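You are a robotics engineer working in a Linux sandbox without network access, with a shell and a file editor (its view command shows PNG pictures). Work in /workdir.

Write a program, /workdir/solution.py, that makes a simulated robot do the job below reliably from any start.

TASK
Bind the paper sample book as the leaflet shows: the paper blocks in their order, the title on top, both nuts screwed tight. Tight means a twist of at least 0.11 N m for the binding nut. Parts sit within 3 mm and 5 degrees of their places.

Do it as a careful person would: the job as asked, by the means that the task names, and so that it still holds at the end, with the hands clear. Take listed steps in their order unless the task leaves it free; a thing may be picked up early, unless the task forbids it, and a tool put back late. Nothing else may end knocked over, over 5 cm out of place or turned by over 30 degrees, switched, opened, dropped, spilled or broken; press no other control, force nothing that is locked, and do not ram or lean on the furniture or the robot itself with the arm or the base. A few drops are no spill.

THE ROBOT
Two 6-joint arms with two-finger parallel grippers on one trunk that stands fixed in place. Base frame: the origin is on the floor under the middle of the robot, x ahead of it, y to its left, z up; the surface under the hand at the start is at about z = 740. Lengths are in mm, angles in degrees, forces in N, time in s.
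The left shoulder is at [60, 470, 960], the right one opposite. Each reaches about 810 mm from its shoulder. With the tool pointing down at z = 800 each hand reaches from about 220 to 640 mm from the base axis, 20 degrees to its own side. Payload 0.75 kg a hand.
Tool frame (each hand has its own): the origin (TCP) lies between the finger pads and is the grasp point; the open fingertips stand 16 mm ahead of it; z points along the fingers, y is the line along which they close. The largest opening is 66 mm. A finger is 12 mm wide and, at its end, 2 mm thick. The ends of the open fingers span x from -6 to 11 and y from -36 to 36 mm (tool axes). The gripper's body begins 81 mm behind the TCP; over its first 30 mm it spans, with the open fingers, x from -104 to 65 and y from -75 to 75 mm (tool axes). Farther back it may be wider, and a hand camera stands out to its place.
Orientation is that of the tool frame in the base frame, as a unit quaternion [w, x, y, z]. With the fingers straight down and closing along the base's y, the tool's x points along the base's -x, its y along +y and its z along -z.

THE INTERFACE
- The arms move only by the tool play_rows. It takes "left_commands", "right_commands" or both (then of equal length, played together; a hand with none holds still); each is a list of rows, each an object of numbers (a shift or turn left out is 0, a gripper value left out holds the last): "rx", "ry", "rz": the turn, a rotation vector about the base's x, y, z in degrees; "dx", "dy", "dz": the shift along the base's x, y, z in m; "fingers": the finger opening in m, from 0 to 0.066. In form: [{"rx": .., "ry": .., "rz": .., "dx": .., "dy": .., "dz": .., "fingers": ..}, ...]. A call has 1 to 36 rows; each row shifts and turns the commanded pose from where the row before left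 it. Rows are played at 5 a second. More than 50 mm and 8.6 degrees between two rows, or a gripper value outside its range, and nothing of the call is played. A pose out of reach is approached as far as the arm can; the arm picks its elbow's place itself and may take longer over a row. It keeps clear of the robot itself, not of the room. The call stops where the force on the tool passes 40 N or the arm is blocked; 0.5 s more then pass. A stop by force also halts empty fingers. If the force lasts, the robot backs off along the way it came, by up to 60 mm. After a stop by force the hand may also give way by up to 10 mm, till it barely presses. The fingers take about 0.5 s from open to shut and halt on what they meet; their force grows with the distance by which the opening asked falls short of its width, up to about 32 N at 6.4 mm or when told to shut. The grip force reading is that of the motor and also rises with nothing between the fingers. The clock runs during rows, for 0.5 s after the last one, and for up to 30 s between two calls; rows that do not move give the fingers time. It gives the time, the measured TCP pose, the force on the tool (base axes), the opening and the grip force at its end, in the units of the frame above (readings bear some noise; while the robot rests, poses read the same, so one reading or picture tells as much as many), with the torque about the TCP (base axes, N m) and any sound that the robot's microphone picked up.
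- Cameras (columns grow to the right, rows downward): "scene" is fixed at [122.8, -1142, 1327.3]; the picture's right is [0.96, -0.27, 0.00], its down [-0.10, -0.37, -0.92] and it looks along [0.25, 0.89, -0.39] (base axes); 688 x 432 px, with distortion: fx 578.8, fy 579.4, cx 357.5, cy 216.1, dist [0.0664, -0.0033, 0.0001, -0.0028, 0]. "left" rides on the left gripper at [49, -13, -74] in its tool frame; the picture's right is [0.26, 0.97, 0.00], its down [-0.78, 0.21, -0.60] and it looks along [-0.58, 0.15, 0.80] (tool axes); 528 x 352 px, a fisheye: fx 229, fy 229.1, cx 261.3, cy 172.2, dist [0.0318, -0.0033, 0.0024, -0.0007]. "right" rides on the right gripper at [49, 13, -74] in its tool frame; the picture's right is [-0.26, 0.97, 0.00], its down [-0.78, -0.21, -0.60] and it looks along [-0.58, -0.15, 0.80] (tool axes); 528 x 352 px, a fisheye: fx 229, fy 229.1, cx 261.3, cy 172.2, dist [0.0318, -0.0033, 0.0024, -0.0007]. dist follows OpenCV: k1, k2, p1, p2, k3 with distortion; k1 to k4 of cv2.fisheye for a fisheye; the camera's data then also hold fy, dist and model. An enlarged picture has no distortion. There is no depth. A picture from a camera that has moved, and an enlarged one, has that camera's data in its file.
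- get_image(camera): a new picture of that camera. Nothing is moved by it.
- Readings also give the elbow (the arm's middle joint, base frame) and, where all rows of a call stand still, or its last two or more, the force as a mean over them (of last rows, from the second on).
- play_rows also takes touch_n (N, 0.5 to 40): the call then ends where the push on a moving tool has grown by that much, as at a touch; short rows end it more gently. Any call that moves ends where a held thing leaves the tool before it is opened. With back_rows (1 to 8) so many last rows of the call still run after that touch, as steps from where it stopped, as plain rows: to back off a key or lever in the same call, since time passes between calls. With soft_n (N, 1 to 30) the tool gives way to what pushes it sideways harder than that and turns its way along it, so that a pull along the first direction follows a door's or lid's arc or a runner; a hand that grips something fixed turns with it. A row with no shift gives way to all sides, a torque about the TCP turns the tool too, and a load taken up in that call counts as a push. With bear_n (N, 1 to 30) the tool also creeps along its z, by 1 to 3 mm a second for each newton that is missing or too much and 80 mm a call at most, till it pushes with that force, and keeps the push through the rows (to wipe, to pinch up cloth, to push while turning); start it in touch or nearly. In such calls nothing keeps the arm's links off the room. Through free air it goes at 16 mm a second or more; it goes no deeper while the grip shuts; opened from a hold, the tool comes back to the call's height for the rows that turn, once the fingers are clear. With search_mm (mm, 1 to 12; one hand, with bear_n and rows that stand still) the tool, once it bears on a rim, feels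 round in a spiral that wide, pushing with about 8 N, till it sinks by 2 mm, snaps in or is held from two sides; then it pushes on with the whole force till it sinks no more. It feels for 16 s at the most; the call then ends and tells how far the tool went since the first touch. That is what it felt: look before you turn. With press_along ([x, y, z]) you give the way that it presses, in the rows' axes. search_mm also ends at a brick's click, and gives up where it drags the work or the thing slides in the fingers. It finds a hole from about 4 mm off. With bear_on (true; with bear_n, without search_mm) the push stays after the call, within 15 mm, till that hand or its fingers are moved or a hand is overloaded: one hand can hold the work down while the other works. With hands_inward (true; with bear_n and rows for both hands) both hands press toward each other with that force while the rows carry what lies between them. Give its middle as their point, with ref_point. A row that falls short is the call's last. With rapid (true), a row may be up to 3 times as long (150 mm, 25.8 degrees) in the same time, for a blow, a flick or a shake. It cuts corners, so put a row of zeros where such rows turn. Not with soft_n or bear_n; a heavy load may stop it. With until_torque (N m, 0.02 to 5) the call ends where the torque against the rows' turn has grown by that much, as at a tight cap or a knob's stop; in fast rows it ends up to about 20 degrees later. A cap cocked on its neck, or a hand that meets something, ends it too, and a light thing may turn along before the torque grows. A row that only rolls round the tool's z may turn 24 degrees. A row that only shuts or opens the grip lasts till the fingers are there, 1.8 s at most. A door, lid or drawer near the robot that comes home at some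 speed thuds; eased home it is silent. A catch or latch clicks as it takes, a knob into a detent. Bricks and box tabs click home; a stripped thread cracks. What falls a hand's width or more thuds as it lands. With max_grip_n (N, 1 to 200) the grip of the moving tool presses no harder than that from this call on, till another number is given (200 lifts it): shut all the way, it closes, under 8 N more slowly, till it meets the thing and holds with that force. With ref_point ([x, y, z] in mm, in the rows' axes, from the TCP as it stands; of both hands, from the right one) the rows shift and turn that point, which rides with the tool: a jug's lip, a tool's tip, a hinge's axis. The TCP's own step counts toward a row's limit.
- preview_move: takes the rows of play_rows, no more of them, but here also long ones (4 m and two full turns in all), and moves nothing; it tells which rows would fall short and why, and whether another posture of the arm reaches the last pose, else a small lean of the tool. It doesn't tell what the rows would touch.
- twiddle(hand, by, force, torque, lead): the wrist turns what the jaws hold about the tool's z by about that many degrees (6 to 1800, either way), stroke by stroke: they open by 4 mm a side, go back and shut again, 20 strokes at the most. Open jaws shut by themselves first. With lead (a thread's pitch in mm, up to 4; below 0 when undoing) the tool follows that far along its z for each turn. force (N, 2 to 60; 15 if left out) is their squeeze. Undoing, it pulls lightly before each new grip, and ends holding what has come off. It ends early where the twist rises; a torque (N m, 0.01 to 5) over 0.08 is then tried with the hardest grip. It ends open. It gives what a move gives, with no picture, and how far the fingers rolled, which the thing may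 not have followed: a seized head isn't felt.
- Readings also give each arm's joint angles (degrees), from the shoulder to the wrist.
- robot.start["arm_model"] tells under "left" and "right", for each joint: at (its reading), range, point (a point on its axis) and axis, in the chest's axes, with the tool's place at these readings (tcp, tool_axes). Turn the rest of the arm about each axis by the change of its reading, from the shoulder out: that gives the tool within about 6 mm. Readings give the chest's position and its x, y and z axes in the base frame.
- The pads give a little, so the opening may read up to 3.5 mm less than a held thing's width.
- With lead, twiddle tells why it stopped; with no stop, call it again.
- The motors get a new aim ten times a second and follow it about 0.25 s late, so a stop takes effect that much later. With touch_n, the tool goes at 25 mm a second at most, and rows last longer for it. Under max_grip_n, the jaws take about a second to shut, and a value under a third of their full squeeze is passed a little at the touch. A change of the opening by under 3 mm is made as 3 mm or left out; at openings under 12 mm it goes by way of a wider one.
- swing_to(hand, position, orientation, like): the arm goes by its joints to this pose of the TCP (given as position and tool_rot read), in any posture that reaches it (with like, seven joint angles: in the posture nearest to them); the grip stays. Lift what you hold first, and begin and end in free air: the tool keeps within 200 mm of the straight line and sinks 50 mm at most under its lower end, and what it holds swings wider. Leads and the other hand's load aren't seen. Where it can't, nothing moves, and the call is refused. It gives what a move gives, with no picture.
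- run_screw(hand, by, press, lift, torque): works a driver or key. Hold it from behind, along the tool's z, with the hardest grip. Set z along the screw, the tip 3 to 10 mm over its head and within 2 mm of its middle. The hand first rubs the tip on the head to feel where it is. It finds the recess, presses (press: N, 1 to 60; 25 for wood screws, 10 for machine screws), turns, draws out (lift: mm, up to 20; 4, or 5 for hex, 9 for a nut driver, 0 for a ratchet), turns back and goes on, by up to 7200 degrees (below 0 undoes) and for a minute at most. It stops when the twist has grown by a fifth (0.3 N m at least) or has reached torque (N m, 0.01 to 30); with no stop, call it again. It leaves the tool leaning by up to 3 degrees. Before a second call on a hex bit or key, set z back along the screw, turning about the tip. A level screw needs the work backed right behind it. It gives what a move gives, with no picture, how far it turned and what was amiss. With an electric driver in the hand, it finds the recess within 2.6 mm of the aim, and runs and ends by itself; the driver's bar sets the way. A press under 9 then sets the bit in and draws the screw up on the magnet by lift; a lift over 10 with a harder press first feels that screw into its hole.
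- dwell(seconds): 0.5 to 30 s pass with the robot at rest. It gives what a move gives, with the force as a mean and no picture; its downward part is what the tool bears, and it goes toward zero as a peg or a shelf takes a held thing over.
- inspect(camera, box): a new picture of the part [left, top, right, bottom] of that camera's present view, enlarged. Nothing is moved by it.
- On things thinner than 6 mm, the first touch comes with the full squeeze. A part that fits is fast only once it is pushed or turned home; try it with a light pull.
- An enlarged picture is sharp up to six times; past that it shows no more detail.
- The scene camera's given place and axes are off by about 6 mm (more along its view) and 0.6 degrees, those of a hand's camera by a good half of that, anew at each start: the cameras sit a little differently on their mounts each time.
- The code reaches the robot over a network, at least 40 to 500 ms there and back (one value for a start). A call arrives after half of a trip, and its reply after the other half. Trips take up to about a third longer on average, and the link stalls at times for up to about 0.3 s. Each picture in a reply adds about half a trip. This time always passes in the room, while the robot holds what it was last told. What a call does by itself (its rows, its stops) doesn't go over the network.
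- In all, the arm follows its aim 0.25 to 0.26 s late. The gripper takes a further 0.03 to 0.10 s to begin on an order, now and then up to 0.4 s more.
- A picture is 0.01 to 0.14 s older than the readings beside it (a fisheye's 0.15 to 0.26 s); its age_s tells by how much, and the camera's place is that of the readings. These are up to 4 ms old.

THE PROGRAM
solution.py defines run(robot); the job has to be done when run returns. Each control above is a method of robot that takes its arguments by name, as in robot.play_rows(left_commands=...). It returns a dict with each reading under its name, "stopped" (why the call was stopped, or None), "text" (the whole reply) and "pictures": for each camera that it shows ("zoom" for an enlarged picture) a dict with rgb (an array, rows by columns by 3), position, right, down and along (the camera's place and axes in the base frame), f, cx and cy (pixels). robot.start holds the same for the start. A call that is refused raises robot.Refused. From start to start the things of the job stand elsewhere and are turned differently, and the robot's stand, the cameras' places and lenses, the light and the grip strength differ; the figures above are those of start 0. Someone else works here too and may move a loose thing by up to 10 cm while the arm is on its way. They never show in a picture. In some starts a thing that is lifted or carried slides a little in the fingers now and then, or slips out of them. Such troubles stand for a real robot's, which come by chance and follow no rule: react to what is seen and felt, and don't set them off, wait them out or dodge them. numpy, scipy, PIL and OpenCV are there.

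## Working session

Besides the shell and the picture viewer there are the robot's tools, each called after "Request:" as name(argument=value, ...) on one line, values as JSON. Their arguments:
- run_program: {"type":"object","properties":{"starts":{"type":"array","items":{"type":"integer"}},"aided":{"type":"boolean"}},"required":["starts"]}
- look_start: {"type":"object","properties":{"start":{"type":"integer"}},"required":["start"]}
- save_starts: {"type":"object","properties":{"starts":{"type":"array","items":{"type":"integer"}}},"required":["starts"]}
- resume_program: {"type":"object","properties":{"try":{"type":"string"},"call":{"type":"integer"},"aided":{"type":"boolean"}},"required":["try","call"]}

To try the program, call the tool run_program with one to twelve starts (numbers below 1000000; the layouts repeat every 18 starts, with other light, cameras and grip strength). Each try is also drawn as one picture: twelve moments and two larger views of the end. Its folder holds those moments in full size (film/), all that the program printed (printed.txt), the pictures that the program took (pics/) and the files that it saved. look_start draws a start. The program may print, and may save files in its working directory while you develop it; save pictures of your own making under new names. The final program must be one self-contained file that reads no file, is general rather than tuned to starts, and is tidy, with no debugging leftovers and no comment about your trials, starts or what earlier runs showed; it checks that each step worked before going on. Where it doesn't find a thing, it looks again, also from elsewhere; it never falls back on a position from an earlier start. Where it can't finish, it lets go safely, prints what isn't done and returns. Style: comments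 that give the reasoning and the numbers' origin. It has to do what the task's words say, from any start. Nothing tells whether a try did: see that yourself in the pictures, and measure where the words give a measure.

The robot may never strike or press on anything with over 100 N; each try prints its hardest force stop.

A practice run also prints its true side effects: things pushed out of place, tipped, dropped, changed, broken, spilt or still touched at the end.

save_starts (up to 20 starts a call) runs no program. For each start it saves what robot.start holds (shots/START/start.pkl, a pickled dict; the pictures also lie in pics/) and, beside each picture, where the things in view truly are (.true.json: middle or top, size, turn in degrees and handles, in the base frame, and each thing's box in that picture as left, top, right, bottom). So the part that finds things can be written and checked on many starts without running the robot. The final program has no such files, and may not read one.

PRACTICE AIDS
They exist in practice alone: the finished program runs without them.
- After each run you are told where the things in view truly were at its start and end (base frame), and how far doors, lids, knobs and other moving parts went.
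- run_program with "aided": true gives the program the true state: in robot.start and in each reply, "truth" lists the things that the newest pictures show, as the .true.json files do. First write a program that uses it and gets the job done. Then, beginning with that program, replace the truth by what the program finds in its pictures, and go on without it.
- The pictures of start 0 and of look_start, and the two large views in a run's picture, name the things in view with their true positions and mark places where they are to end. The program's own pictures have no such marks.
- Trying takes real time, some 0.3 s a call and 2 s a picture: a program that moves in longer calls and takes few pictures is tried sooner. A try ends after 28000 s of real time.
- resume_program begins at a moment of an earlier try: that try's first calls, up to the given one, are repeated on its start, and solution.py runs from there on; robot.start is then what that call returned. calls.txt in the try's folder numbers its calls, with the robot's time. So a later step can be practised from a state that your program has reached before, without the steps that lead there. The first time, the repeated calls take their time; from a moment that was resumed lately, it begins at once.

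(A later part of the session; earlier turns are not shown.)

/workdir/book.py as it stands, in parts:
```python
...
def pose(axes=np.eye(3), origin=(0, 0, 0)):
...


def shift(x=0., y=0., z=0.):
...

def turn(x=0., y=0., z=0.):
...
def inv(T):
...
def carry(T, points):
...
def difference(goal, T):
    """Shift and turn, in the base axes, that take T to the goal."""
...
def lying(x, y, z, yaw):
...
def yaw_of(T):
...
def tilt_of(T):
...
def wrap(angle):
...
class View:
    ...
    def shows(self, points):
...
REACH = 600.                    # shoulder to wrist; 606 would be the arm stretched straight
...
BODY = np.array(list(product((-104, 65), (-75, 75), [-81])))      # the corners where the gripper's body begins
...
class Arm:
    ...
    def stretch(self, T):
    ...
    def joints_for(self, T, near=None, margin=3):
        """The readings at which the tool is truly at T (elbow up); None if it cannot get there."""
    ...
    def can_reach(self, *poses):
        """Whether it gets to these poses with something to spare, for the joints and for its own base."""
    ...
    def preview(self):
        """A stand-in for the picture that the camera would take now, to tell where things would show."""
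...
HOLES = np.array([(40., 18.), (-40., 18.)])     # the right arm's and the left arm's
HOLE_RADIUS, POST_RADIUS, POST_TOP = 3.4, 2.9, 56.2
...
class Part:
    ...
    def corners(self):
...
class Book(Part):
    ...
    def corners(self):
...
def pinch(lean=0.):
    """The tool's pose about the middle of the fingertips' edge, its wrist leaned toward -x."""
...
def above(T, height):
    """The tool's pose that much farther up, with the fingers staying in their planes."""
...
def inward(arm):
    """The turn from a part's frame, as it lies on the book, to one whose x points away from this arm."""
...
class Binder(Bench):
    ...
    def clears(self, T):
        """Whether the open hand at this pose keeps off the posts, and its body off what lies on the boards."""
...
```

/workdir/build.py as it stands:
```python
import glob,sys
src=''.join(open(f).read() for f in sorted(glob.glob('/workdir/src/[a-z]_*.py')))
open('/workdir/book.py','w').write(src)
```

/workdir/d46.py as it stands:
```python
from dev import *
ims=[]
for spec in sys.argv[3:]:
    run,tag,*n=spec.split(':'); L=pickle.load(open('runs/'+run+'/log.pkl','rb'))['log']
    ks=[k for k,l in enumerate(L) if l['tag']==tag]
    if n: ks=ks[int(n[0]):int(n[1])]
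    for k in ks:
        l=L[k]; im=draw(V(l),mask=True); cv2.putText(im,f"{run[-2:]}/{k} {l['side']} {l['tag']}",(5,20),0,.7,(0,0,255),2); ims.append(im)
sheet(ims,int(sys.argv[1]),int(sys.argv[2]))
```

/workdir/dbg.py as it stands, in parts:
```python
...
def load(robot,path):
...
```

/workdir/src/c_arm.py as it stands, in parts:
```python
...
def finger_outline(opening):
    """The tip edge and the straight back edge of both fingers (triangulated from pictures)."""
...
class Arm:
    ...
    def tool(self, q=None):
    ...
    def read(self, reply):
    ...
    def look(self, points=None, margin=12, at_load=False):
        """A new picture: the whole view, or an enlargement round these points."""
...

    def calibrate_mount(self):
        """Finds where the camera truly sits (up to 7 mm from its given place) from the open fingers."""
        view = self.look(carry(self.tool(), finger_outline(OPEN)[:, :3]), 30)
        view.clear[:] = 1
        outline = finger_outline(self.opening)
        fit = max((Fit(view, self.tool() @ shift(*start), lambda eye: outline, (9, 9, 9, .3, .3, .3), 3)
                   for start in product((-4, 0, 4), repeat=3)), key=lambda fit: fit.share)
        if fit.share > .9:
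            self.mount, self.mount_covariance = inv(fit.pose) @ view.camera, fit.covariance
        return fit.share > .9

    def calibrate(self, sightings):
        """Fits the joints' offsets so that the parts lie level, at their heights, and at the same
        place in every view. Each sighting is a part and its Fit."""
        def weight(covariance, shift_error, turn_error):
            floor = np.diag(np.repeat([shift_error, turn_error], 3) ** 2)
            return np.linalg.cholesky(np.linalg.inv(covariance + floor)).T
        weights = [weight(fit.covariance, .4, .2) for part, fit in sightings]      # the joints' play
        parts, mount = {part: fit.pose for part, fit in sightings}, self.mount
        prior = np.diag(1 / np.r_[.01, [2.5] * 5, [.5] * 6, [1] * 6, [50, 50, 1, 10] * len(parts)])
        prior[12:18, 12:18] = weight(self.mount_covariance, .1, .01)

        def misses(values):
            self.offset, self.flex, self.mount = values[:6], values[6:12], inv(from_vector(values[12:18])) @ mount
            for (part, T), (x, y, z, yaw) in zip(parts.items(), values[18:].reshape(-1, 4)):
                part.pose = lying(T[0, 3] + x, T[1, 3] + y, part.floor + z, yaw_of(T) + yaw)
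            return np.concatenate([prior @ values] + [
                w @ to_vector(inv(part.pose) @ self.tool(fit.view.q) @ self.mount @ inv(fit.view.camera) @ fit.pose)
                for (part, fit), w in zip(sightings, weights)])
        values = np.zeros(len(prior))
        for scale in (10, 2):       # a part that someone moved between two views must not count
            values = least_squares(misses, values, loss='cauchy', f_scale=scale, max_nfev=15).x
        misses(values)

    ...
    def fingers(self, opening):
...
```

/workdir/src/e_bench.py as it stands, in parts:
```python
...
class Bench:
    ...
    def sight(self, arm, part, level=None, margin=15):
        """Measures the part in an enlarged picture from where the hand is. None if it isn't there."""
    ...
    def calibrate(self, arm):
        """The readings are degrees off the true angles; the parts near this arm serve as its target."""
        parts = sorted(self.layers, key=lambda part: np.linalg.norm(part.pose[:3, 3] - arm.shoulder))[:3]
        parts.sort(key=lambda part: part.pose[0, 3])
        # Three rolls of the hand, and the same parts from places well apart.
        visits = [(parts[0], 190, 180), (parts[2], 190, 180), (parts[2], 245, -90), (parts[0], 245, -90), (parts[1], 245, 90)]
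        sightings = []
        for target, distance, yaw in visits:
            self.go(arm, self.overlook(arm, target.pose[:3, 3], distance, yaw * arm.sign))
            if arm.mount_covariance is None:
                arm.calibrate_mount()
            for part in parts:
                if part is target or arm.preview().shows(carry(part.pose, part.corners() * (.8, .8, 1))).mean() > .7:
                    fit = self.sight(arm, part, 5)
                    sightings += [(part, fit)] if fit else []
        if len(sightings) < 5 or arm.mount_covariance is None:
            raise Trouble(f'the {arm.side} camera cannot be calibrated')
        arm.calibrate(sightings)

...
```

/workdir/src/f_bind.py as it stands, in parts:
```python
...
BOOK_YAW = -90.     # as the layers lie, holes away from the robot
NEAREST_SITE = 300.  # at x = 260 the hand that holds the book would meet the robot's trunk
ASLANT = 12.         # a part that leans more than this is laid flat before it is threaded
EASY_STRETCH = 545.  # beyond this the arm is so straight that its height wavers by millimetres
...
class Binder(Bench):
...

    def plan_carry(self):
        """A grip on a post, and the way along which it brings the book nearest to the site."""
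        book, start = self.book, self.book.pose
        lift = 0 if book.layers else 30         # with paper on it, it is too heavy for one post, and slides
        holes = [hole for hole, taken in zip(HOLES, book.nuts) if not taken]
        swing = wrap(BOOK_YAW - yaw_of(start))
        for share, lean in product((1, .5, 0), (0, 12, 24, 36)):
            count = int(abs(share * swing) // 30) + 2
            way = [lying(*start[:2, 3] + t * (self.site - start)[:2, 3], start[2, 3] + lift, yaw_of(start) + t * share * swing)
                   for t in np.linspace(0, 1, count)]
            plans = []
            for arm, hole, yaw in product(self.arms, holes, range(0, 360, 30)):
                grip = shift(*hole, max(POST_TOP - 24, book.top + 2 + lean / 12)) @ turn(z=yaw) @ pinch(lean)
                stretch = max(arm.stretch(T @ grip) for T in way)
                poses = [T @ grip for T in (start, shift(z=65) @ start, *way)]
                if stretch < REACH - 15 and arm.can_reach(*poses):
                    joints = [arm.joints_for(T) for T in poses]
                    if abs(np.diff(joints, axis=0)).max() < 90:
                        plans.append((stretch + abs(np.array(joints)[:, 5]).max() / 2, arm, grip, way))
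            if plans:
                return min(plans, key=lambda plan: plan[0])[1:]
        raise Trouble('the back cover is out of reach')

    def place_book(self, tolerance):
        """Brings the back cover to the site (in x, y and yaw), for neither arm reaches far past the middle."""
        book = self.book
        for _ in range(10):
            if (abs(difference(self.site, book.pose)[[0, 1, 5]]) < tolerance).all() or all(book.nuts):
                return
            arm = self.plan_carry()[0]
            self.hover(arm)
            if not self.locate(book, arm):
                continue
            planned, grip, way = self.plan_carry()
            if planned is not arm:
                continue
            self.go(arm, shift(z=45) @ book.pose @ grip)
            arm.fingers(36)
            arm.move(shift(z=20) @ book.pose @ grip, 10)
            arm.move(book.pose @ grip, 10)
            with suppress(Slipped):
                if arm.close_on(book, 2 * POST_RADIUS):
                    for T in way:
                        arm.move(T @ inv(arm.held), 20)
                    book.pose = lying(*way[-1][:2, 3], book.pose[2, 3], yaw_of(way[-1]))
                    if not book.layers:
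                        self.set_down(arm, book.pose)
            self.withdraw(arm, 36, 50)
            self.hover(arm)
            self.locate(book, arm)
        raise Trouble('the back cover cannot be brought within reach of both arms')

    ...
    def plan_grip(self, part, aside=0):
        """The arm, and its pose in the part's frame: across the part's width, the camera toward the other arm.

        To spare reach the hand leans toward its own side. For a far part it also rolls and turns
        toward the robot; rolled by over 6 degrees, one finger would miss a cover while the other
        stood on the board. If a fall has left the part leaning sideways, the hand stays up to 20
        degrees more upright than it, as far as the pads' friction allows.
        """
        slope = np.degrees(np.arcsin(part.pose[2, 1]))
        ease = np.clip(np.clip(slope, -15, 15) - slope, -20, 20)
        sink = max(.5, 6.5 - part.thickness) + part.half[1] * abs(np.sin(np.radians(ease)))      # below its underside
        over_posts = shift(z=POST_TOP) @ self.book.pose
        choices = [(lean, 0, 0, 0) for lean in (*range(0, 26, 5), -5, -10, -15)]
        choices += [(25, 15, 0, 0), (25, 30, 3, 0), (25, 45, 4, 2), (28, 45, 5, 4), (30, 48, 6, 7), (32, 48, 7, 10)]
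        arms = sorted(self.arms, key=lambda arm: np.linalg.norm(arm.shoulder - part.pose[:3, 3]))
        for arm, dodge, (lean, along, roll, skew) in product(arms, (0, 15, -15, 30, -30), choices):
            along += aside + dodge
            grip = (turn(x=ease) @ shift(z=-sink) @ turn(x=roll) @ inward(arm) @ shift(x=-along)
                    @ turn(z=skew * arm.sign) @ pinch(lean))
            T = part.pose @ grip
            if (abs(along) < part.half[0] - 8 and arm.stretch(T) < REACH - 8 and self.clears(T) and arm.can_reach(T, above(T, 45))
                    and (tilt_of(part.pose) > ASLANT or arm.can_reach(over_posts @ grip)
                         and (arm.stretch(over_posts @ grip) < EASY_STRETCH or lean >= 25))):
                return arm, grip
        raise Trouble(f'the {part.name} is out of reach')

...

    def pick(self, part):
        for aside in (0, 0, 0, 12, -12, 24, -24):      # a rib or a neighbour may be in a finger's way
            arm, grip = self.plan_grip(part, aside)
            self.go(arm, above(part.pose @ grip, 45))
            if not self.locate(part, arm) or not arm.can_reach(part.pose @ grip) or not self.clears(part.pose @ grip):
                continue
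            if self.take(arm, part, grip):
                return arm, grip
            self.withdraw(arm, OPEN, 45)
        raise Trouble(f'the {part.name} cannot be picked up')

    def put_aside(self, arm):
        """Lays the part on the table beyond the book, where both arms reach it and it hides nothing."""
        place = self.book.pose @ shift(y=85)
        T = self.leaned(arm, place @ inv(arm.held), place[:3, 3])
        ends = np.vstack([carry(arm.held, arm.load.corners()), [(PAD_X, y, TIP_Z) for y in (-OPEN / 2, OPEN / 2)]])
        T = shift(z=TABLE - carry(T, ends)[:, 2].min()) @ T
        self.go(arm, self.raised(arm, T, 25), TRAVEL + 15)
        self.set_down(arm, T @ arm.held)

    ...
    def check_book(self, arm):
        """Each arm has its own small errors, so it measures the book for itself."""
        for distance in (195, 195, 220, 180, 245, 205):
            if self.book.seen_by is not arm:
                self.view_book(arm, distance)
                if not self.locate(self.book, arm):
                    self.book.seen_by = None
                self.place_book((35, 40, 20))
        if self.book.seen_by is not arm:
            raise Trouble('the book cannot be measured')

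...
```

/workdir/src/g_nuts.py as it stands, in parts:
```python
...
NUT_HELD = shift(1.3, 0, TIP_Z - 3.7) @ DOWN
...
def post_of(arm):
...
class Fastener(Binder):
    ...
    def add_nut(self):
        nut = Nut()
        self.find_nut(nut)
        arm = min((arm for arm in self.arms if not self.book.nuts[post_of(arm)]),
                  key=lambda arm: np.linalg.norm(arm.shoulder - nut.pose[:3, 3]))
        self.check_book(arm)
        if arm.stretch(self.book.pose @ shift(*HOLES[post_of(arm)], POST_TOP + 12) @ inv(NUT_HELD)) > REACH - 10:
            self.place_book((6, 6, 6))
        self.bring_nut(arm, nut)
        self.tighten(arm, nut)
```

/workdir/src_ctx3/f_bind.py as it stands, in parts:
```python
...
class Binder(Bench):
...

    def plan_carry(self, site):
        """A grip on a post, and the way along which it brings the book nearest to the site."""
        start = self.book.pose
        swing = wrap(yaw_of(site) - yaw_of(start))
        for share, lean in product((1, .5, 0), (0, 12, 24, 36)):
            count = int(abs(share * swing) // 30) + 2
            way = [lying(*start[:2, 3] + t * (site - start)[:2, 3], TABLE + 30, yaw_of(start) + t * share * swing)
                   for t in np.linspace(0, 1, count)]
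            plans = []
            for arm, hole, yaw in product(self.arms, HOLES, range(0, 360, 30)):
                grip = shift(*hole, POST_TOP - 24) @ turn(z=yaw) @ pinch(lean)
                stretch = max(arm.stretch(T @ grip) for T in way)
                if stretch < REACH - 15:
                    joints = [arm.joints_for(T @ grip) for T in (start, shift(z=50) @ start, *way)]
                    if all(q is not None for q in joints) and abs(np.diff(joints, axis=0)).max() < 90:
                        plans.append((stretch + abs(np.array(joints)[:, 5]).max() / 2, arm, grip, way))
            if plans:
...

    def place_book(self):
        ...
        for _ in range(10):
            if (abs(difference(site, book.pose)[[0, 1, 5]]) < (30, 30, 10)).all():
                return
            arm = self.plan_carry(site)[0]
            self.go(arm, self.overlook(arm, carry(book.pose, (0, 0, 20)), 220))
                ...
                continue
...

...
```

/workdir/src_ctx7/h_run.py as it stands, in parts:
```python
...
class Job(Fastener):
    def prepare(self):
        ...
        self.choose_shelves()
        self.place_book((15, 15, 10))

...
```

```bash
cd /workdir; python - <<'E'
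p='src/c_arm.py'; s=open(p).read()
a=s.index("    def calibrate_mount"); b=s.index("    def calibrate(self, sightings)")
s=s[:a]+'''    def calibrate_mount(self):
        """Finds where the camera truly sits (some 3 mm off its given place each way) from the open fingers."""
        outline = finger_outline(self.opening)
        view = self.look(carry(self.tool(), outline[:, :3]), 36)
        view.clear[:] = 1
        for start in sorted(product(range(-12, 13, 4), repeat=3), key=np.linalg.norm):
            fit = Fit(view, self.tool() @ shift(*start), lambda eye: outline, (9, 9, 9, .3, .3, .3), 3)
            if fit.matched.mean() > .93:
                self.mount, self.mount_covariance = inv(fit.pose) @ view.camera, fit.covariance
                return

'''+s[b:]
open(p,'w').write(s)
E
for s in 25 35 42 41; do echo "--- $s"; grep -v "^  lower\|viewpoint\|held change\|  tips\|File\|~~\|Trace\|^    [a-zA-Z]\|\^^" runs/049_start$s/out.txt | tail -16 | cut -c1-190; done; for s in 29 47; do grep -A8 "front cover" runs/049_start$s/out.txt | cut -c1-250; done
```

```text
--- 25
   (no sight of yellow block in pic 52)
   [235 ["left hand out of reach, approached as far as the arm can: row 2 (row 2: the arm would meet the robot's body; short by 12.0 mm and 0.0 degrees)"]]
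  pick miss [ 1.39  4.26 -5.67  0.54  0.41  0.68] grip [ 0.   -3.55 -9.76] tilt 66 46
   [246 ["left hand out of reach, approached as far as the arm can: row 2 (row 2: the arm would meet the robot's body; short by 10.0 mm and 0.0 degrees)"]]
  pick miss [ 0.27  2.17 -4.07  0.55  0.22 -0.31] grip [12.    1.17 -5.96] tilt 26 18
   [264 ["left hand out of reach, approached as far as the arm can: row 1 (row 1: the arm can't take that pose from this posture; short by 0.0 mm and 3.0 degrees)"]]
  pick miss [ -2.17  -5.09 -19.38  -1.33   0.83  -0.79] grip [ 0.   0.  -0.5] tilt 0 2
  pick miss [ -2.67  -3.8  -19.27  -1.16   0.63  -0.42] grip [ 0.   0.  -0.5] tilt 0 1
  pick miss [ -2.9   -4.74 -19.14  -1.28   0.76  -0.84] grip [ 0.   0.  -0.5] tilt 0 2
  pick miss [ -3.67  -6.35 -17.1   -1.7    0.86  -0.88] grip [12.  -0.  -0.5] tilt 1 2
  pick miss [ -6.97  23.76 -41.74   4.62   1.83  -1.85] grip [-33.    0.   -0.5] tilt 0 30
   (no sight of yellow block in pic 65)
  pick miss [ -5.48  -5.35 -19.97  -1.71   1.13  -0.12] grip [-9.   0.  -0.5] tilt 0 7
book.Trouble: the yellow block cannot be picked up
V2 blu 0,0,7.0/1; gre 0,0,15.0/1; yel 5,59,4.0/-180; pin 277,-5,20.0/5; whi -359,35,20.0/5; fro 257,184,17.0/3; bin -230,20,13.0/-118; bin 368,75,13.0/-28
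END FAIL threading the yellow block: Trouble('the yellow block cannot be picked up') call 339 real 967
--- 35
{'blue block': 40.0, 'yellow block': 40.0, 'front cover': 60.0}
== laying the back cover ready call 0 pic 0 real 0 cpu 1
   (no sight of yellow block in pic 6)
  reconcile [ 1.73 -0.88] [ 0.05 -0.09  0.38  0.69 -0.35]
== threading the blue block call 76 pic 32 real 256 cpu 21
  pick miss [ 2.44  0.34  1.58  0.16 -0.52  0.09] grip [ 0.   0.  -0.5] tilt 0 15
  DROP blue block 40.0
  V blu 2,-1,32.0/7; gre -367,13,20.0/2; yel -376,203,20.0/-1; pin 216,37,20.0/-1; whi -372,108,20.0/3; fro 214,228,17.0/-3; bin -373,-59,10.0/-77; bin 117,194,13.0/118
  gaps [45.48 45.29] off [  0.6   -4.84   1.13 -13.97] shares 0.99 0.73 [365.86  33.34 740.92  -0.08   0.08 -86.83] tilt 71.8
book.Trouble: the blue block is out of reach
V2 blu 2,-1,32.0/7; gre -367,13,20.0/2; yel -376,203,20.0/-1; pin 216,37,20.0/-1; whi -372,108,20.0/3; fro 214,228,17.0/-3; bin -373,-59,10.0/-77; bin 117,194,13.0/118
END FAIL threading the blue block: Trouble('the blue block is out of reach') call 119 real 375
--- 42
  DROP blue block 85.0
  V blu 41,-22,10.0/10; gre -406,-2,20.0/5; yel -424,187,20.0/2; pin 244,-6,20.0/-5; whi -415,93,20.0/5; fro 257,184,17.0/-7; bin -283,-7,13.0/-93; bin 111,106,10.0/-81
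  gaps [4.95 2.18] off [ 36.95 -14.4   38.3  -28.78] shares 1.00 0.00 [275.78 -39.99 738.69   0.     0.   -80.27] tilt 2.2
  pick miss [-0.72 -1.04 -0.84  0.01  0.01  0.25] grip [15.  -0.  -0.5] tilt 2 2
  gaps [0.51 0.48] off [-0.26 -0.   -0.26 -0.19] shares 0.97 0.98 [297.56   0.18 739.13  -0.08   0.06 -90.8 ] tilt 0.3
== threading the green block call 159 pic 44 real 429 cpu 26
  pick miss [-0.24 -1.68 -0.31 -0.14 -0.11 -0.02] grip [ 0.   0.  -0.5] tilt 0 0
  gaps [0.68 0.14] off [ 0.26 -0.16  0.27 -0.  ] shares 0.94 0.97 [299.7   -3.14 742.82  -0.06  -0.01 -89.72] tilt 0.5
== threading the yellow block call 212 pic 48 real 546 cpu 28
  pick miss [ 0.6   0.63  0.59  0.07 -0.03 -0.04] grip [ 0.   0.  -0.5] tilt 1 1
  DROP yellow block 40.0
  V blu 0,1,7.0/-180; gre 0,1,15.0/0; yel -1,-8,41.0/0; pin 241,-6,20.0/-5; whi -418,93,20.0/5; fro 254,184,17.0/-7; bin -286,-7,13.0/-93; bin 108,106,10.0/-81
  gaps [30.75 30.24] off [ -0.06 -10.19  -0.06 -10.14] shares 0.99 0.50 [289.78  -3.17 742.83  -0.01   0.02 -89.47] tilt 39.1
book.Trouble: the yellow block is out of reach
V2 blu 0,1,7.0/-180; gre 0,1,15.0/0; yel -1,-8,41.0/0; pin 241,-6,20.0/-5; whi -418,93,20.0/5; fro 254,184,17.0/-7; bin -286,-7,13.0/-93; bin 108,106,10.0/-81
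END FAIL threading the yellow block: Trouble('the yellow block is out of reach') call 237 real 609
--- 41
== threading the pink block call 300 pic 55 real 725 cpu 27
  pick miss [-1.27  0.45 -0.92  0.08  0.08  0.27] grip [ 0.  -0.  -0.5] tilt 0 20
  gaps [0.07 0.46] off [-0.46 -0.55 -0.45 -0.57] shares 0.97 0.89 [423.53   1.82 741.96   0.     0.09 -92.9 ] tilt 0.3
== threading the white block call 339 pic 58 real 802 cpu 28
  pick miss [-2.95  0.23 -2.85  0.22  0.47 -0.11] grip [ 0.   0.  -0.5] tilt 0 20
   [stopped 352 play_rows: stopped in row 14 (left hand): the held thing left the tool; the commanded pose is now the measured one]
   (no sight of white block in pic 70)
  pick miss [-1.46 -1.44 -4.65 -0.29  0.05 -0.64] grip [-30.    0.   -0.5] tilt 0 25
  gaps [0.29 0.02] off [ 0.33 -0.59  0.33  0.03] shares 0.96 0.83 [423.19  -0.85 739.82   0.05   0.   -92.27] tilt 0.2
== threading the front cover call 436 pic 81 real 1057 cpu 39
  pick miss [ 1.77  0.65  1.87  0.33 -0.46  0.01] grip [ 0.  -0.  -3.5] tilt 0 20
  DROP front cover 85.0
  V blu -0,1,7.0/0; gre 0,0,15.0/0; yel 0,0,23.0/0; pin 1,0,31.0/0; whi 1,1,39.0/0; fro 34,69,1.0/1; bin -402,34,13.0/-7; bin 188,38,13.0/-65
book.Trouble: the front cover is nowhere to be seen
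V2 blu -0,1,7.0/0; gre 0,0,15.0/0; yel 0,0,23.0/0; pin 1,0,31.0/0; whi 1,1,39.0/0; fro 34,69,1.0/1; bin -402,34,13.0/-7; bin 188,38,13.0/-65
END FAIL threading the front cover: Trouble('the front cover is nowhere to be seen') call 498 real 1220
== threading the front cover call 337 pic 53 real 800 cpu 30
  pick miss [ 0.96 -0.1  -1.69 -0.05 -0.43  0.12] grip [45.  -0.  -3.5] tilt 0 29
  pick miss [-0.07 -0.2  -1.74  0.05  0.2   0.14] grip [42.  -0.  -3.5] tilt 0 29
  viewpoint [-48. -20.]
  held change [-1.3  -0.77  0.14  0.2   0.15 -0.23] share 0.96
  tips [-1.27  1.05  0.09 -0.04 -0.02  0.1 ] share 0.88 0.98 vis 0.70
  lower 0.4 short 12/2.7 10/0.5 7/0.4 5/0.3 1/0.4 -1/0.8 -2/0.7 -4/1.2 -6/2.4 -11/2.4 -12/1.9 -12/1.2 -12/0.7 -13/0.7 push -1.6
  gaps [-0.42 -0.1 ] off [-0.35 -0.73 -0.34  0.  ] shares 0.98 0.94 [414.86   4.95 741.79   0.01   0.04 -89.55] tilt 0.3
V2 blu 0,0,7.0/0; gre -0,-1,15.0/0; yel 0,0,23.0/0; pin -0,-1,31.0/0; whi 0,0,39.0/0; fro -1,0,44.0/-1; bin -323,222,13.0/88; bin 91,122,13.0/-119
{'green block': 20.0, 'yellow block': 20.0, 'front cover': 60.0}
== laying the back cover ready call 0 pic 0 real 0 cpu 1
  reconcile [0.19 2.2 ] [-0.04  0.16 -0.44  0.08  0.88]
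== threading the blue block call 102 pic 35 real 301 cpu 20
  pick miss [ 1.31 -0.14  1.13 -0.07 -0.43 -0.01] grip [ 0.  -0.  -0.5] tilt 0 20
  viewpoint [-32. -18.]
  held change [ 0.06 -0.09  0.07 -0.98 -0.12 -0.02] share 1.00
  tips [-1.03 -0.63  0.45 -0.14 -0.04  0.07] share 0.91 0.97 vis 0.82
  lower 4.1 short 8/3.0 8/1.3 7/0.3 7/0.2 7/1.2 7/1.2 6/1.2 6/0.4 3/0.5 2/0.8 1/0.5 -2/1.3 -4/2.7 -7/0.3 -12/1.6 -13/2.3 -18/2.3 -22/1.9 -27/3.0 -29/0.9 -31/0.3 -35/1.5 -40/3.4 -44/1.3 -45/0.5 -49/1.8 -49/3.0S -49/5.0S -49/4.0S -49/4.8S -49/3.8S -49/
--
== threading the front cover call 360 pic 57 real 869 cpu 32
  pick miss [-1.02 -1.09 -1.75 -0.02  0.13 -0.25] grip [45.  -0.  -3.5] tilt 0 29
  viewpoint [-48. -18.]
  held change [-0.93 -0.7   0.3   1.58  0.05  0.24] share 0.99
  tips [-1.82 -0.05  0.73 -0.02  0.03  0.01] share 0.85 0.95 vis 0.68
  lower 0.5 short 6/3.2 8/0.7 8/0.5 9/1.1 8/0.7 7/0.4 6/0.6 6/0.7 4/1.4 4/1.3 4/1.3 5/0.5 4/0.4 2/0.1 -2/0.7 -4/1.5 -6/2.8 -8/0.8 -12/0.4 -13/0.8 push 1.6
  gaps [ 0.04 -0.54] off [-0.08 -0.39 -0.08 -0.15] shares 0.99 0.98 [419.22   4.5  740.9   -0.01   0.01 -91.48] tilt 0.5
V2 blu 0,0,7.0/0; gre 0,-1,15.0/0; yel 0,0,23.0/0; pin 0,-1,31.0/0; whi 1,0,39.0/0; fro 0,0,44.0/0; bin -330,207,13.0/90; bin 89,128,13.0/-117
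END OK call 402 real 972
```

```bash
cd /workdir; python d46.py 4 390 049_start25:yellow:2:9 049_start35:blue:3:6 049_start42:yellow:2:5 049_start41:front:2:5
```

```text
(no output)
```

View /workdir/view/a.png

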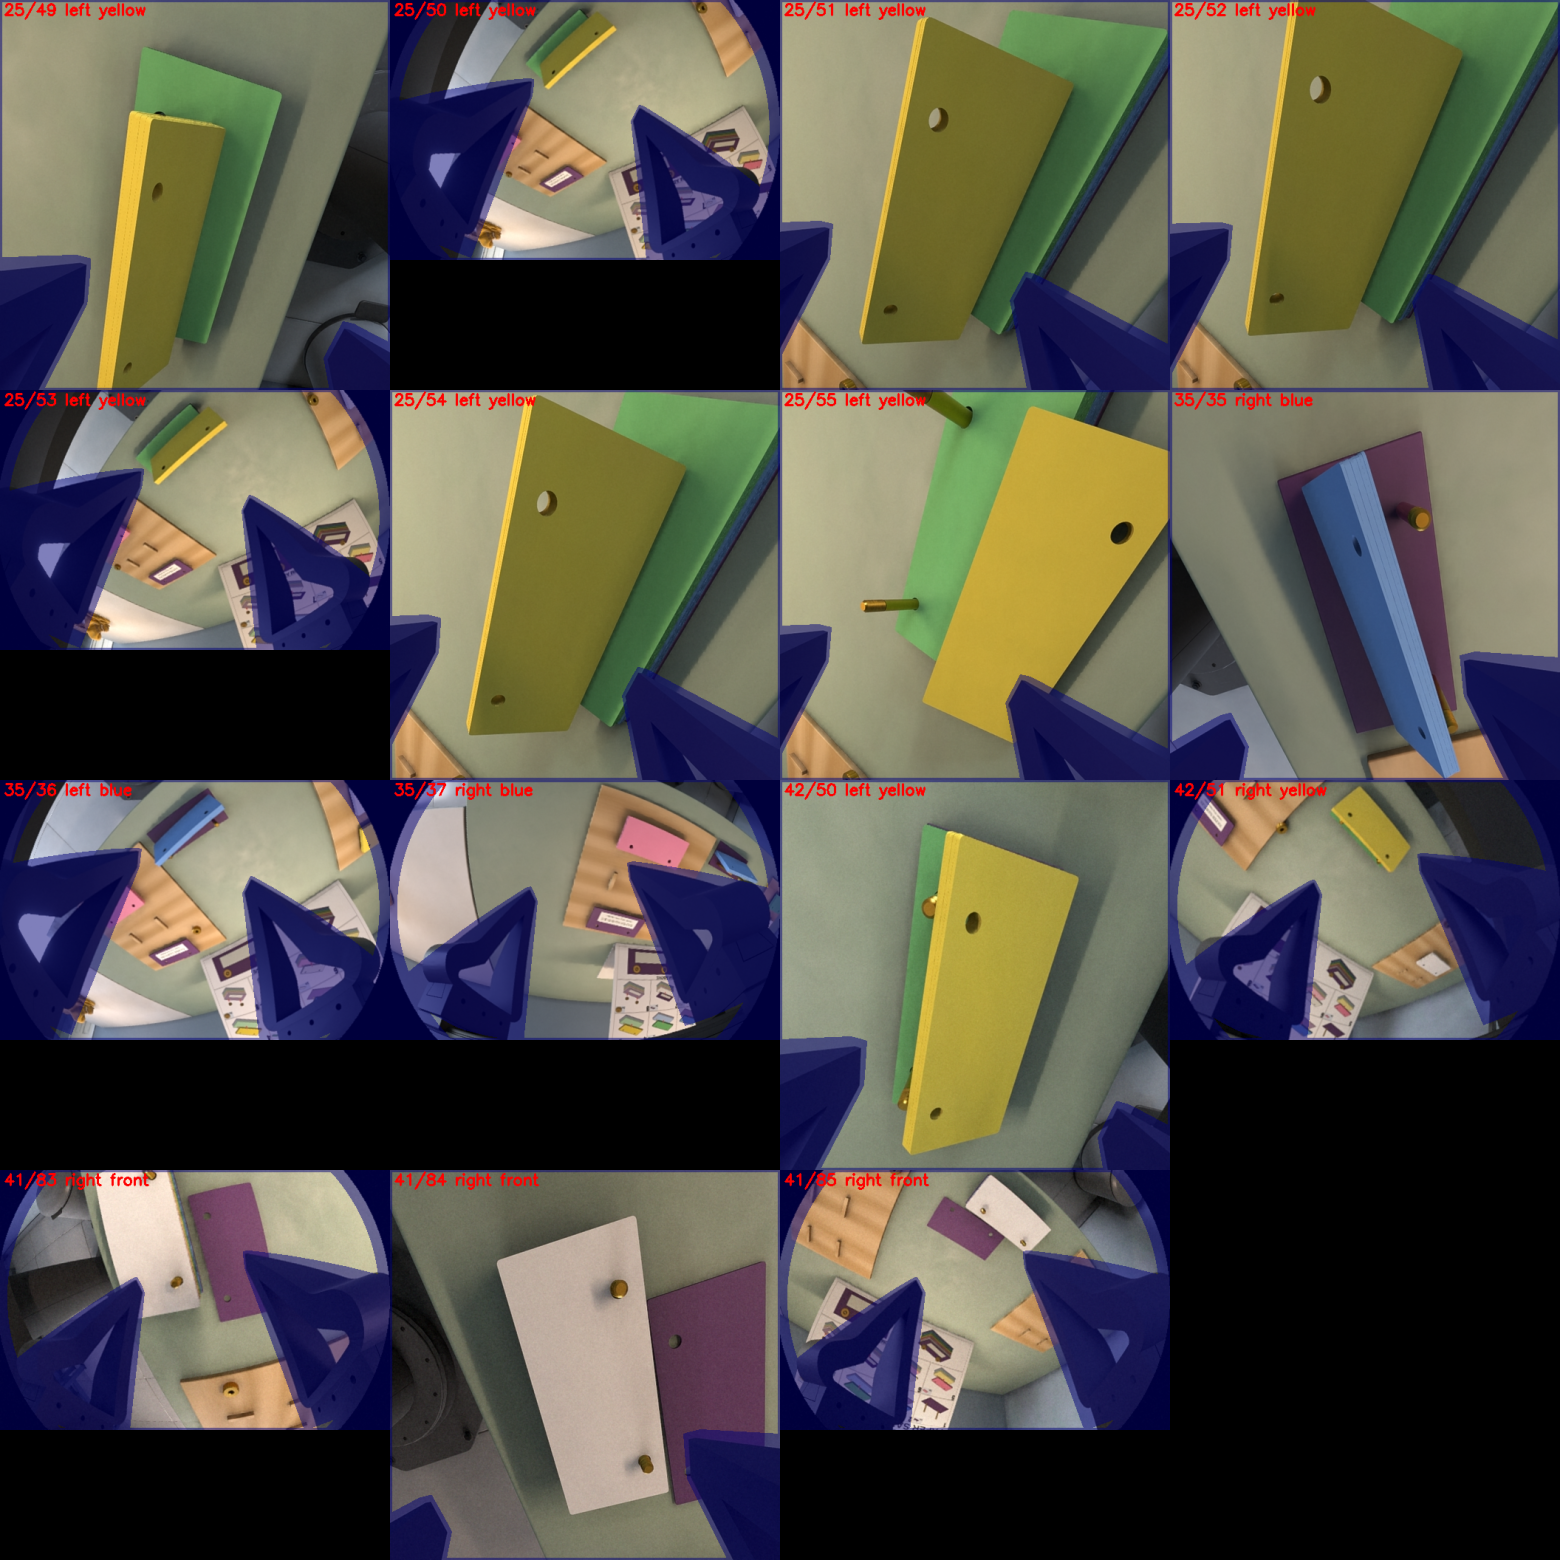

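```bash
cd /workdir; python build.py; awk '$1>=345 && $1<=362' runs/049_start29/calls.txt | cut -c1-200; python - <<'E'
from dev import *
P=pickle.load(open('runs/049_start29/log.pkl','rb'))
for p in [p for p in P['play'] if p['tag']=='front'][:22]: print(p['n'],p['q'],p['F'],p['t'])
b=pickle.load(open('runs/043_start42/s3.pkl','rb')); b.book.pose=lying(289.8,-3,741,-89.5); part=b.layers[2]
part.pose=b.book.pose@shift(0,-6,38)@turn(x=39)
for a in b.arms:
  for lean in (0,10,25,-15):
    g=turn(x=-20)@shift(z=-10.4)@inward(a)@pinch(lean); T=part.pose@g
    print(a.side,lean,a.joints_for(T,margin=-20),a.joints_for(above(T,45),margin=-20),b.clears(T),carry(T,BODY)[:,2].min())
E
python d46.py 3 520 049_start29:front:0:6
```

```text
345 592.2 s play_rows
346 592.4 s inspect
347 594.4 s play_rows
348 595.7 s play_rows
349 597.1 s play_rows
350 603.0 s play_rows
351 604.3 s play_rows
352 606.0 s play_rows
353 607.4 s play_rows
354 607.6 s inspect
355 609.0 s play_rows
356 609.3 s inspect
357 611.4 s play_rows
358 612.9 s play_rows
359 614.3 s play_rows
360 615.7 s play_rows
361 617.4 s play_rows
362 618.8 s play_rows
27 [ 17.83 -21.12 131.83   2.01  67.56  18.89] [3.5, -0.5, -0.4] 577.5
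27 [ 52.68  53.66  32.62   4.39  91.26 145.68] [-3.7, -6.3, -0.6] 583.8
16 [10.9  58.14 38.98 28.98 75.84 97.39] [-6.6, -1.2, 0.2] 589.2
2 [11.19 61.09 40.88 29.7  72.17 95.  ] [1.1, 0.8, 1.3] 590.5
2 [10.03 59.19 45.68 34.11 68.1  92.72] [8.5, 1.5, -0.5] 592.2
4 [10.21 60.89 46.41 34.3  66.08 91.61] [-2.5, 0.0, 1.0] 594.4
2 [10.24 62.81 45.56 34.39 65.17 90.86] [0.1, 0.1, 0.6] 595.7
2 [10.19 64.35 44.08 34.61 64.91 91.  ] [-6.4, -1.7, 5.4] 597.1
0 [10.13 64.5  43.87 34.87 64.65 90.23] [-1.9, -2.1, 6.5] 603.0
0 [10.   64.53 43.88 35.02 64.48 90.71] [0.4, 0.0, 4.4] 604.3
4 [ 9.95 60.44 43.58 33.71 68.21 93.5 ] [1.4, 0.6, -1.7] 606.0
2 [11.28 61.45 40.91 29.76 71.31 94.82] [-5.4, -1.0, 0.3] 607.4
2 [10.67 59.54 44.89 33.78 68.2  91.88] [7.8, 1.2, -1.4] 609.0
4 [10.63 61.93 43.86 34.02 67.29 90.87] [-5.3, -0.7, 1.7] 611.4
3 [10.6  63.68 42.89 34.2  66.53 90.53] [-3.5, -1.2, 0.3] 612.9
3 [10.53 65.14 42.49 34.51 65.58 90.11] [-5.7, -1.2, 4.0] 614.3
0 [10.42 65.68 41.58 34.89 65.83 90.17] [-4.4, -0.5, 4.2] 615.7
4 [10.4  63.5  42.25 34.35 67.28 91.14] [5.9, 0.7, -3.3] 617.4
2 [10.37 61.02 40.13 33.49 71.33 93.31] [1.4, 1.3, -1.9] 618.8
16 [ 47.93  39.24  83.48  28.2   35.61 125.88] [-0.2, -2.2, 0.7] 622.9
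7 [ 41.99  35.78  89.83  34.2   34.34 114.79] [3.0, 3.9, -1.7] 625.6
1 [ 42.03  36.17  89.84  35.71  33.89 113.21] [-1.3, -1.9, 0.7] 626.7
left 0 [ 70.56  42.52  81.35 -18.62  54.02 175.23] [ 72.19  37.36  81.8  -17.4   58.92 174.59] True 836.464297062614
left 10 [ 68.98  37.54  92.17 -19.84  38.19 176.24] [ 70.71  31.94  92.72 -17.88  43.38 175.08] True 817.3879334367565
left 25 [  65.73   33.33  105.22  -25.68   14.24 -179.66] [ 67.63  26.87 106.27 -19.54  19.69 175.4 ] True 784.8350764750861
left -15 [ 72.16  53.39  60.92 -18.22  78.3  173.18] [ 73.63  48.55  61.7  -17.6   82.59 172.89] True 818.3379473648804
right 0 [ 72.69  41.25  84.27 -27.99  52.43 173.83] [ 74.33  35.98  84.77 -26.68  57.36 173.13] True 836.464297062614
right 10 [ 70.98  36.44  94.76 -28.99  36.71 174.52] [ 72.73  30.72  95.34 -26.92  41.95 173.28] True 817.3879334367564
right 25 [ 67.52  32.45 107.45 -33.38  12.84 176.99] [ 69.43  25.85 108.53 -27.19  18.36 172.05] True 784.8350764750861
right -15 [ 74.43  51.69  64.76 -27.69  76.32 172.13] [ 75.92  46.75  65.58 -27.01  80.63 171.79] True 818.3379473648804
```

View /workdir/view/a.png

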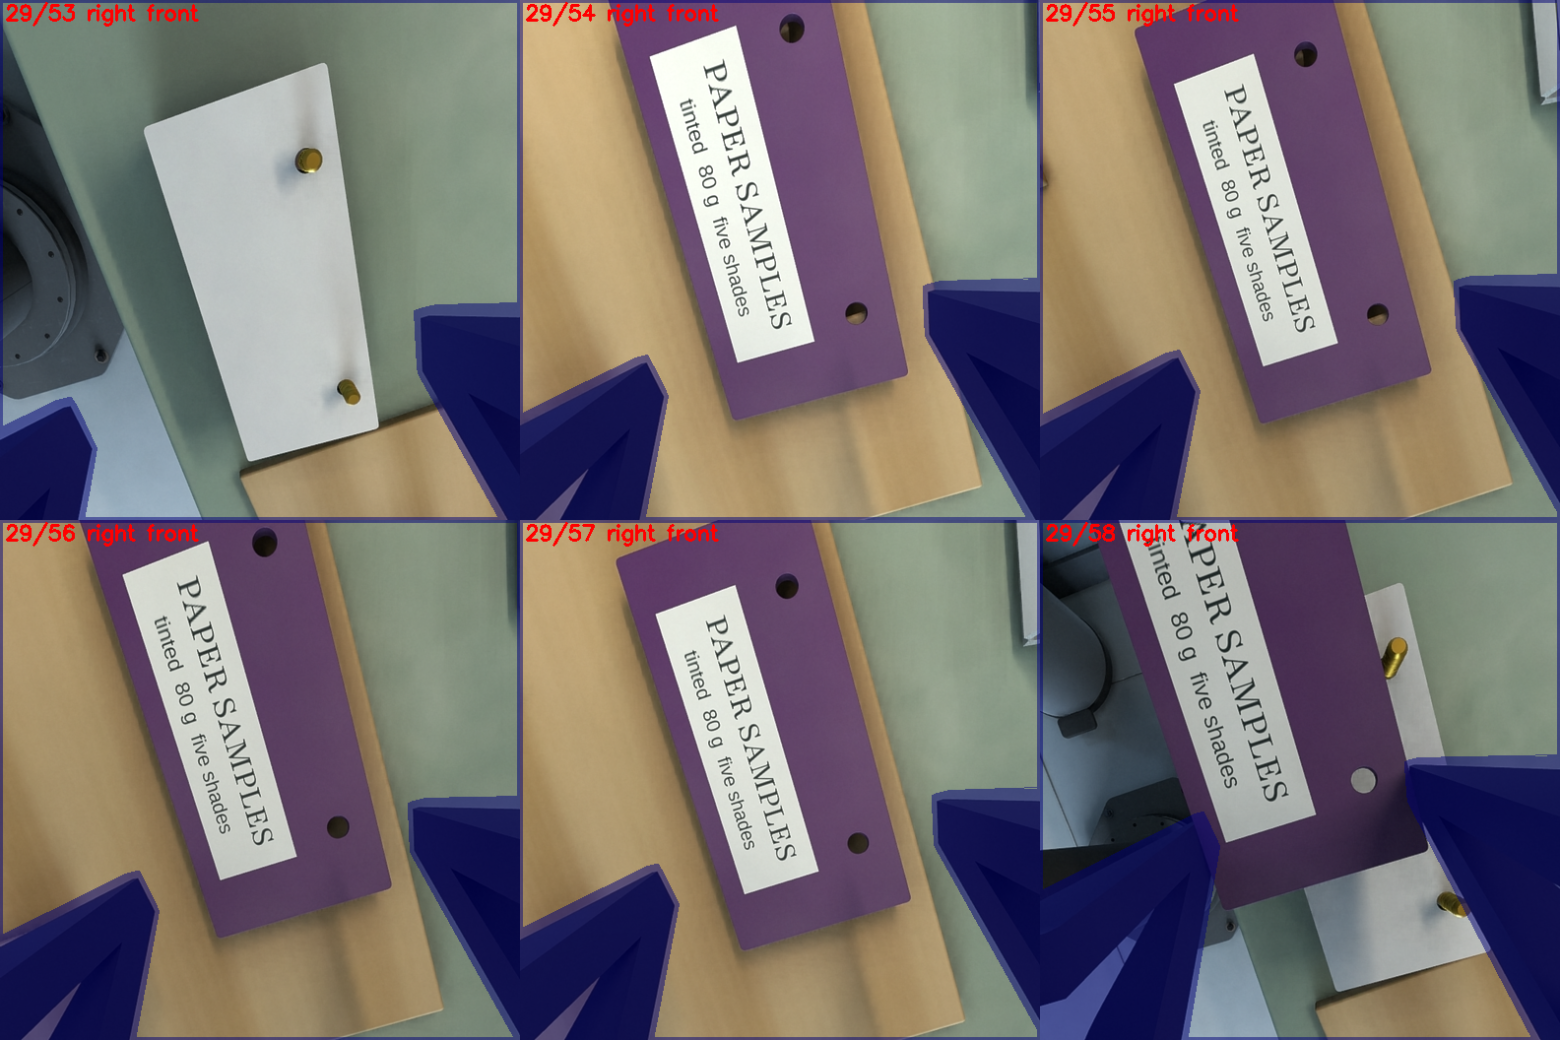

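```bash
cd /workdir; python - <<'E'
p='src/f_bind.py'; s=open(p).read()
def rep(a,b,n=1):
    global s
    assert s.count(a)>=1,a
    s=s.replace(a,b)
rep('''    def plan_carry(self):
        """A grip on a post, and the way along which it brings the book nearest to the site."""''','''    def plan_carry(self, site):
        """A grip on a post, and the way along which it brings the book nearest to the site."""''')
rep("swing = wrap(BOOK_YAW - yaw_of(start))","swing = wrap(yaw_of(site) - yaw_of(start))")
rep("t * (self.site - start)[:2, 3]","t * (site - start)[:2, 3]")
rep("    def place_book(self, tolerance):","    def place_book(self, site, tolerance):")
rep("difference(self.site, book.pose)","difference(site, book.pose)")
rep("self.plan_carry()","self.plan_carry(site)")
rep("self.place_book((35, 40, 20))","self.place_book(self.site, (35, 40, 20))")
rep("""        arms = sorted(self.arms, key=lambda arm: np.linalg.norm(arm.shoulder - part.pose[:3, 3]))
""","""        choices += [(lean, 0, 0, 180) for lean in (0, -10, -20) if aslant]      # spares the last joint
        arms = sorted(self.arms, key=lambda arm: np.linalg.norm(arm.shoulder - part.pose[:3, 3]))
""")
rep("        slope = np.degrees(np.arcsin(part.pose[2, 1]))\n","        slope, aslant = np.degrees(np.arcsin(part.pose[2, 1])), tilt_of(part.pose) > ASLANT\n")
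rep("(tilt_of(part.pose) > ASLANT or arm.can_reach(over_posts @ grip)","(aslant or arm.can_reach(over_posts @ grip)")
rep("shift(z=-sink) @ turn(x=roll)","shift(z=roll / 3 - sink) @ turn(x=roll)")
rep("""    def pick(self, part):
        for aside in (0, 0, 0, 12, -12, 24, -24):      # a rib or a neighbour may be in a finger's way
""",'''    def make_room(self, part):
        """Slides the book away from a part that has fallen so close beside it that no finger fits between."""
        x, y, z = carry(inv(self.book.pose), part.pose[:3, 3])
        if abs(x) < 85 and 50 < abs(y) < BESIDE - 14 and z < self.book.top - 6:
            self.place_book(self.book.pose @ shift(y=y - np.sign(y) * BESIDE), (10, 15, 10))

    def pick(self, part):
        for aside in (0, 0, 0, 12, -12, 24, -24):      # a rib or a neighbour may be in a finger's way
            self.make_room(part)
''')
rep("self.book.pose @ shift(y=85)","self.book.pose @ shift(y=BESIDE)")
rep("ASLANT = 12.","BESIDE = 92.         # middle to middle, a part this far from the book leaves room for an open finger\nASLANT = 12.")
open(p,'w').write(s)
p='src/g_nuts.py'; s=open(p).read()
rep("""        if arm.stretch(self.book.pose @ shift(*HOLES[post_of(arm)], POST_TOP + 12) @ inv(NUT_HELD)) > REACH - 10:
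            self.place_book((6, 6, 6))
""","""        over_post = self.book.pose @ shift(*HOLES[post_of(arm)], POST_TOP + 12) @ inv(NUT_HELD)
        if arm.stretch(over_post) > REACH - 10 or self.book.pose[0, 3] < NEAREST_SITE - 20:
            self.place_book(self.site, (6, 6, 6))
""")
open(p,'w').write(s)
p='src/h_run.py'; s=open(p).read()
rep("self.place_book((15, 15, 10))","self.place_book(self.site, (15, 15, 10))")
open(p,'w').write(s)

p='src/e_bench.py'; s=open(p).read()
rep("""            for part in parts:
                if part is target or arm.preview().shows(carry(part.pose, part.corners() * (.8, .8, 1))).mean() > .7:
                    fit = self.sight(arm, part, 5)
                    sightings += [(part, fit)] if fit else []
""","""            for part in parts:
                if part is target or arm.preview().shows(carry(part.pose, part.corners() * (.8, .8, 1))).mean() > .7:
                    fit = self.sight(arm, part, 5) or part is target and self.sight(arm, part, 5, 90)
                    sightings += [(part, fit)] if fit else []
""")
open(p,'w').write(s)
E
python build.py; python -c "import book"; cp drv_full.py solution.py
```

```text
(no output)
```

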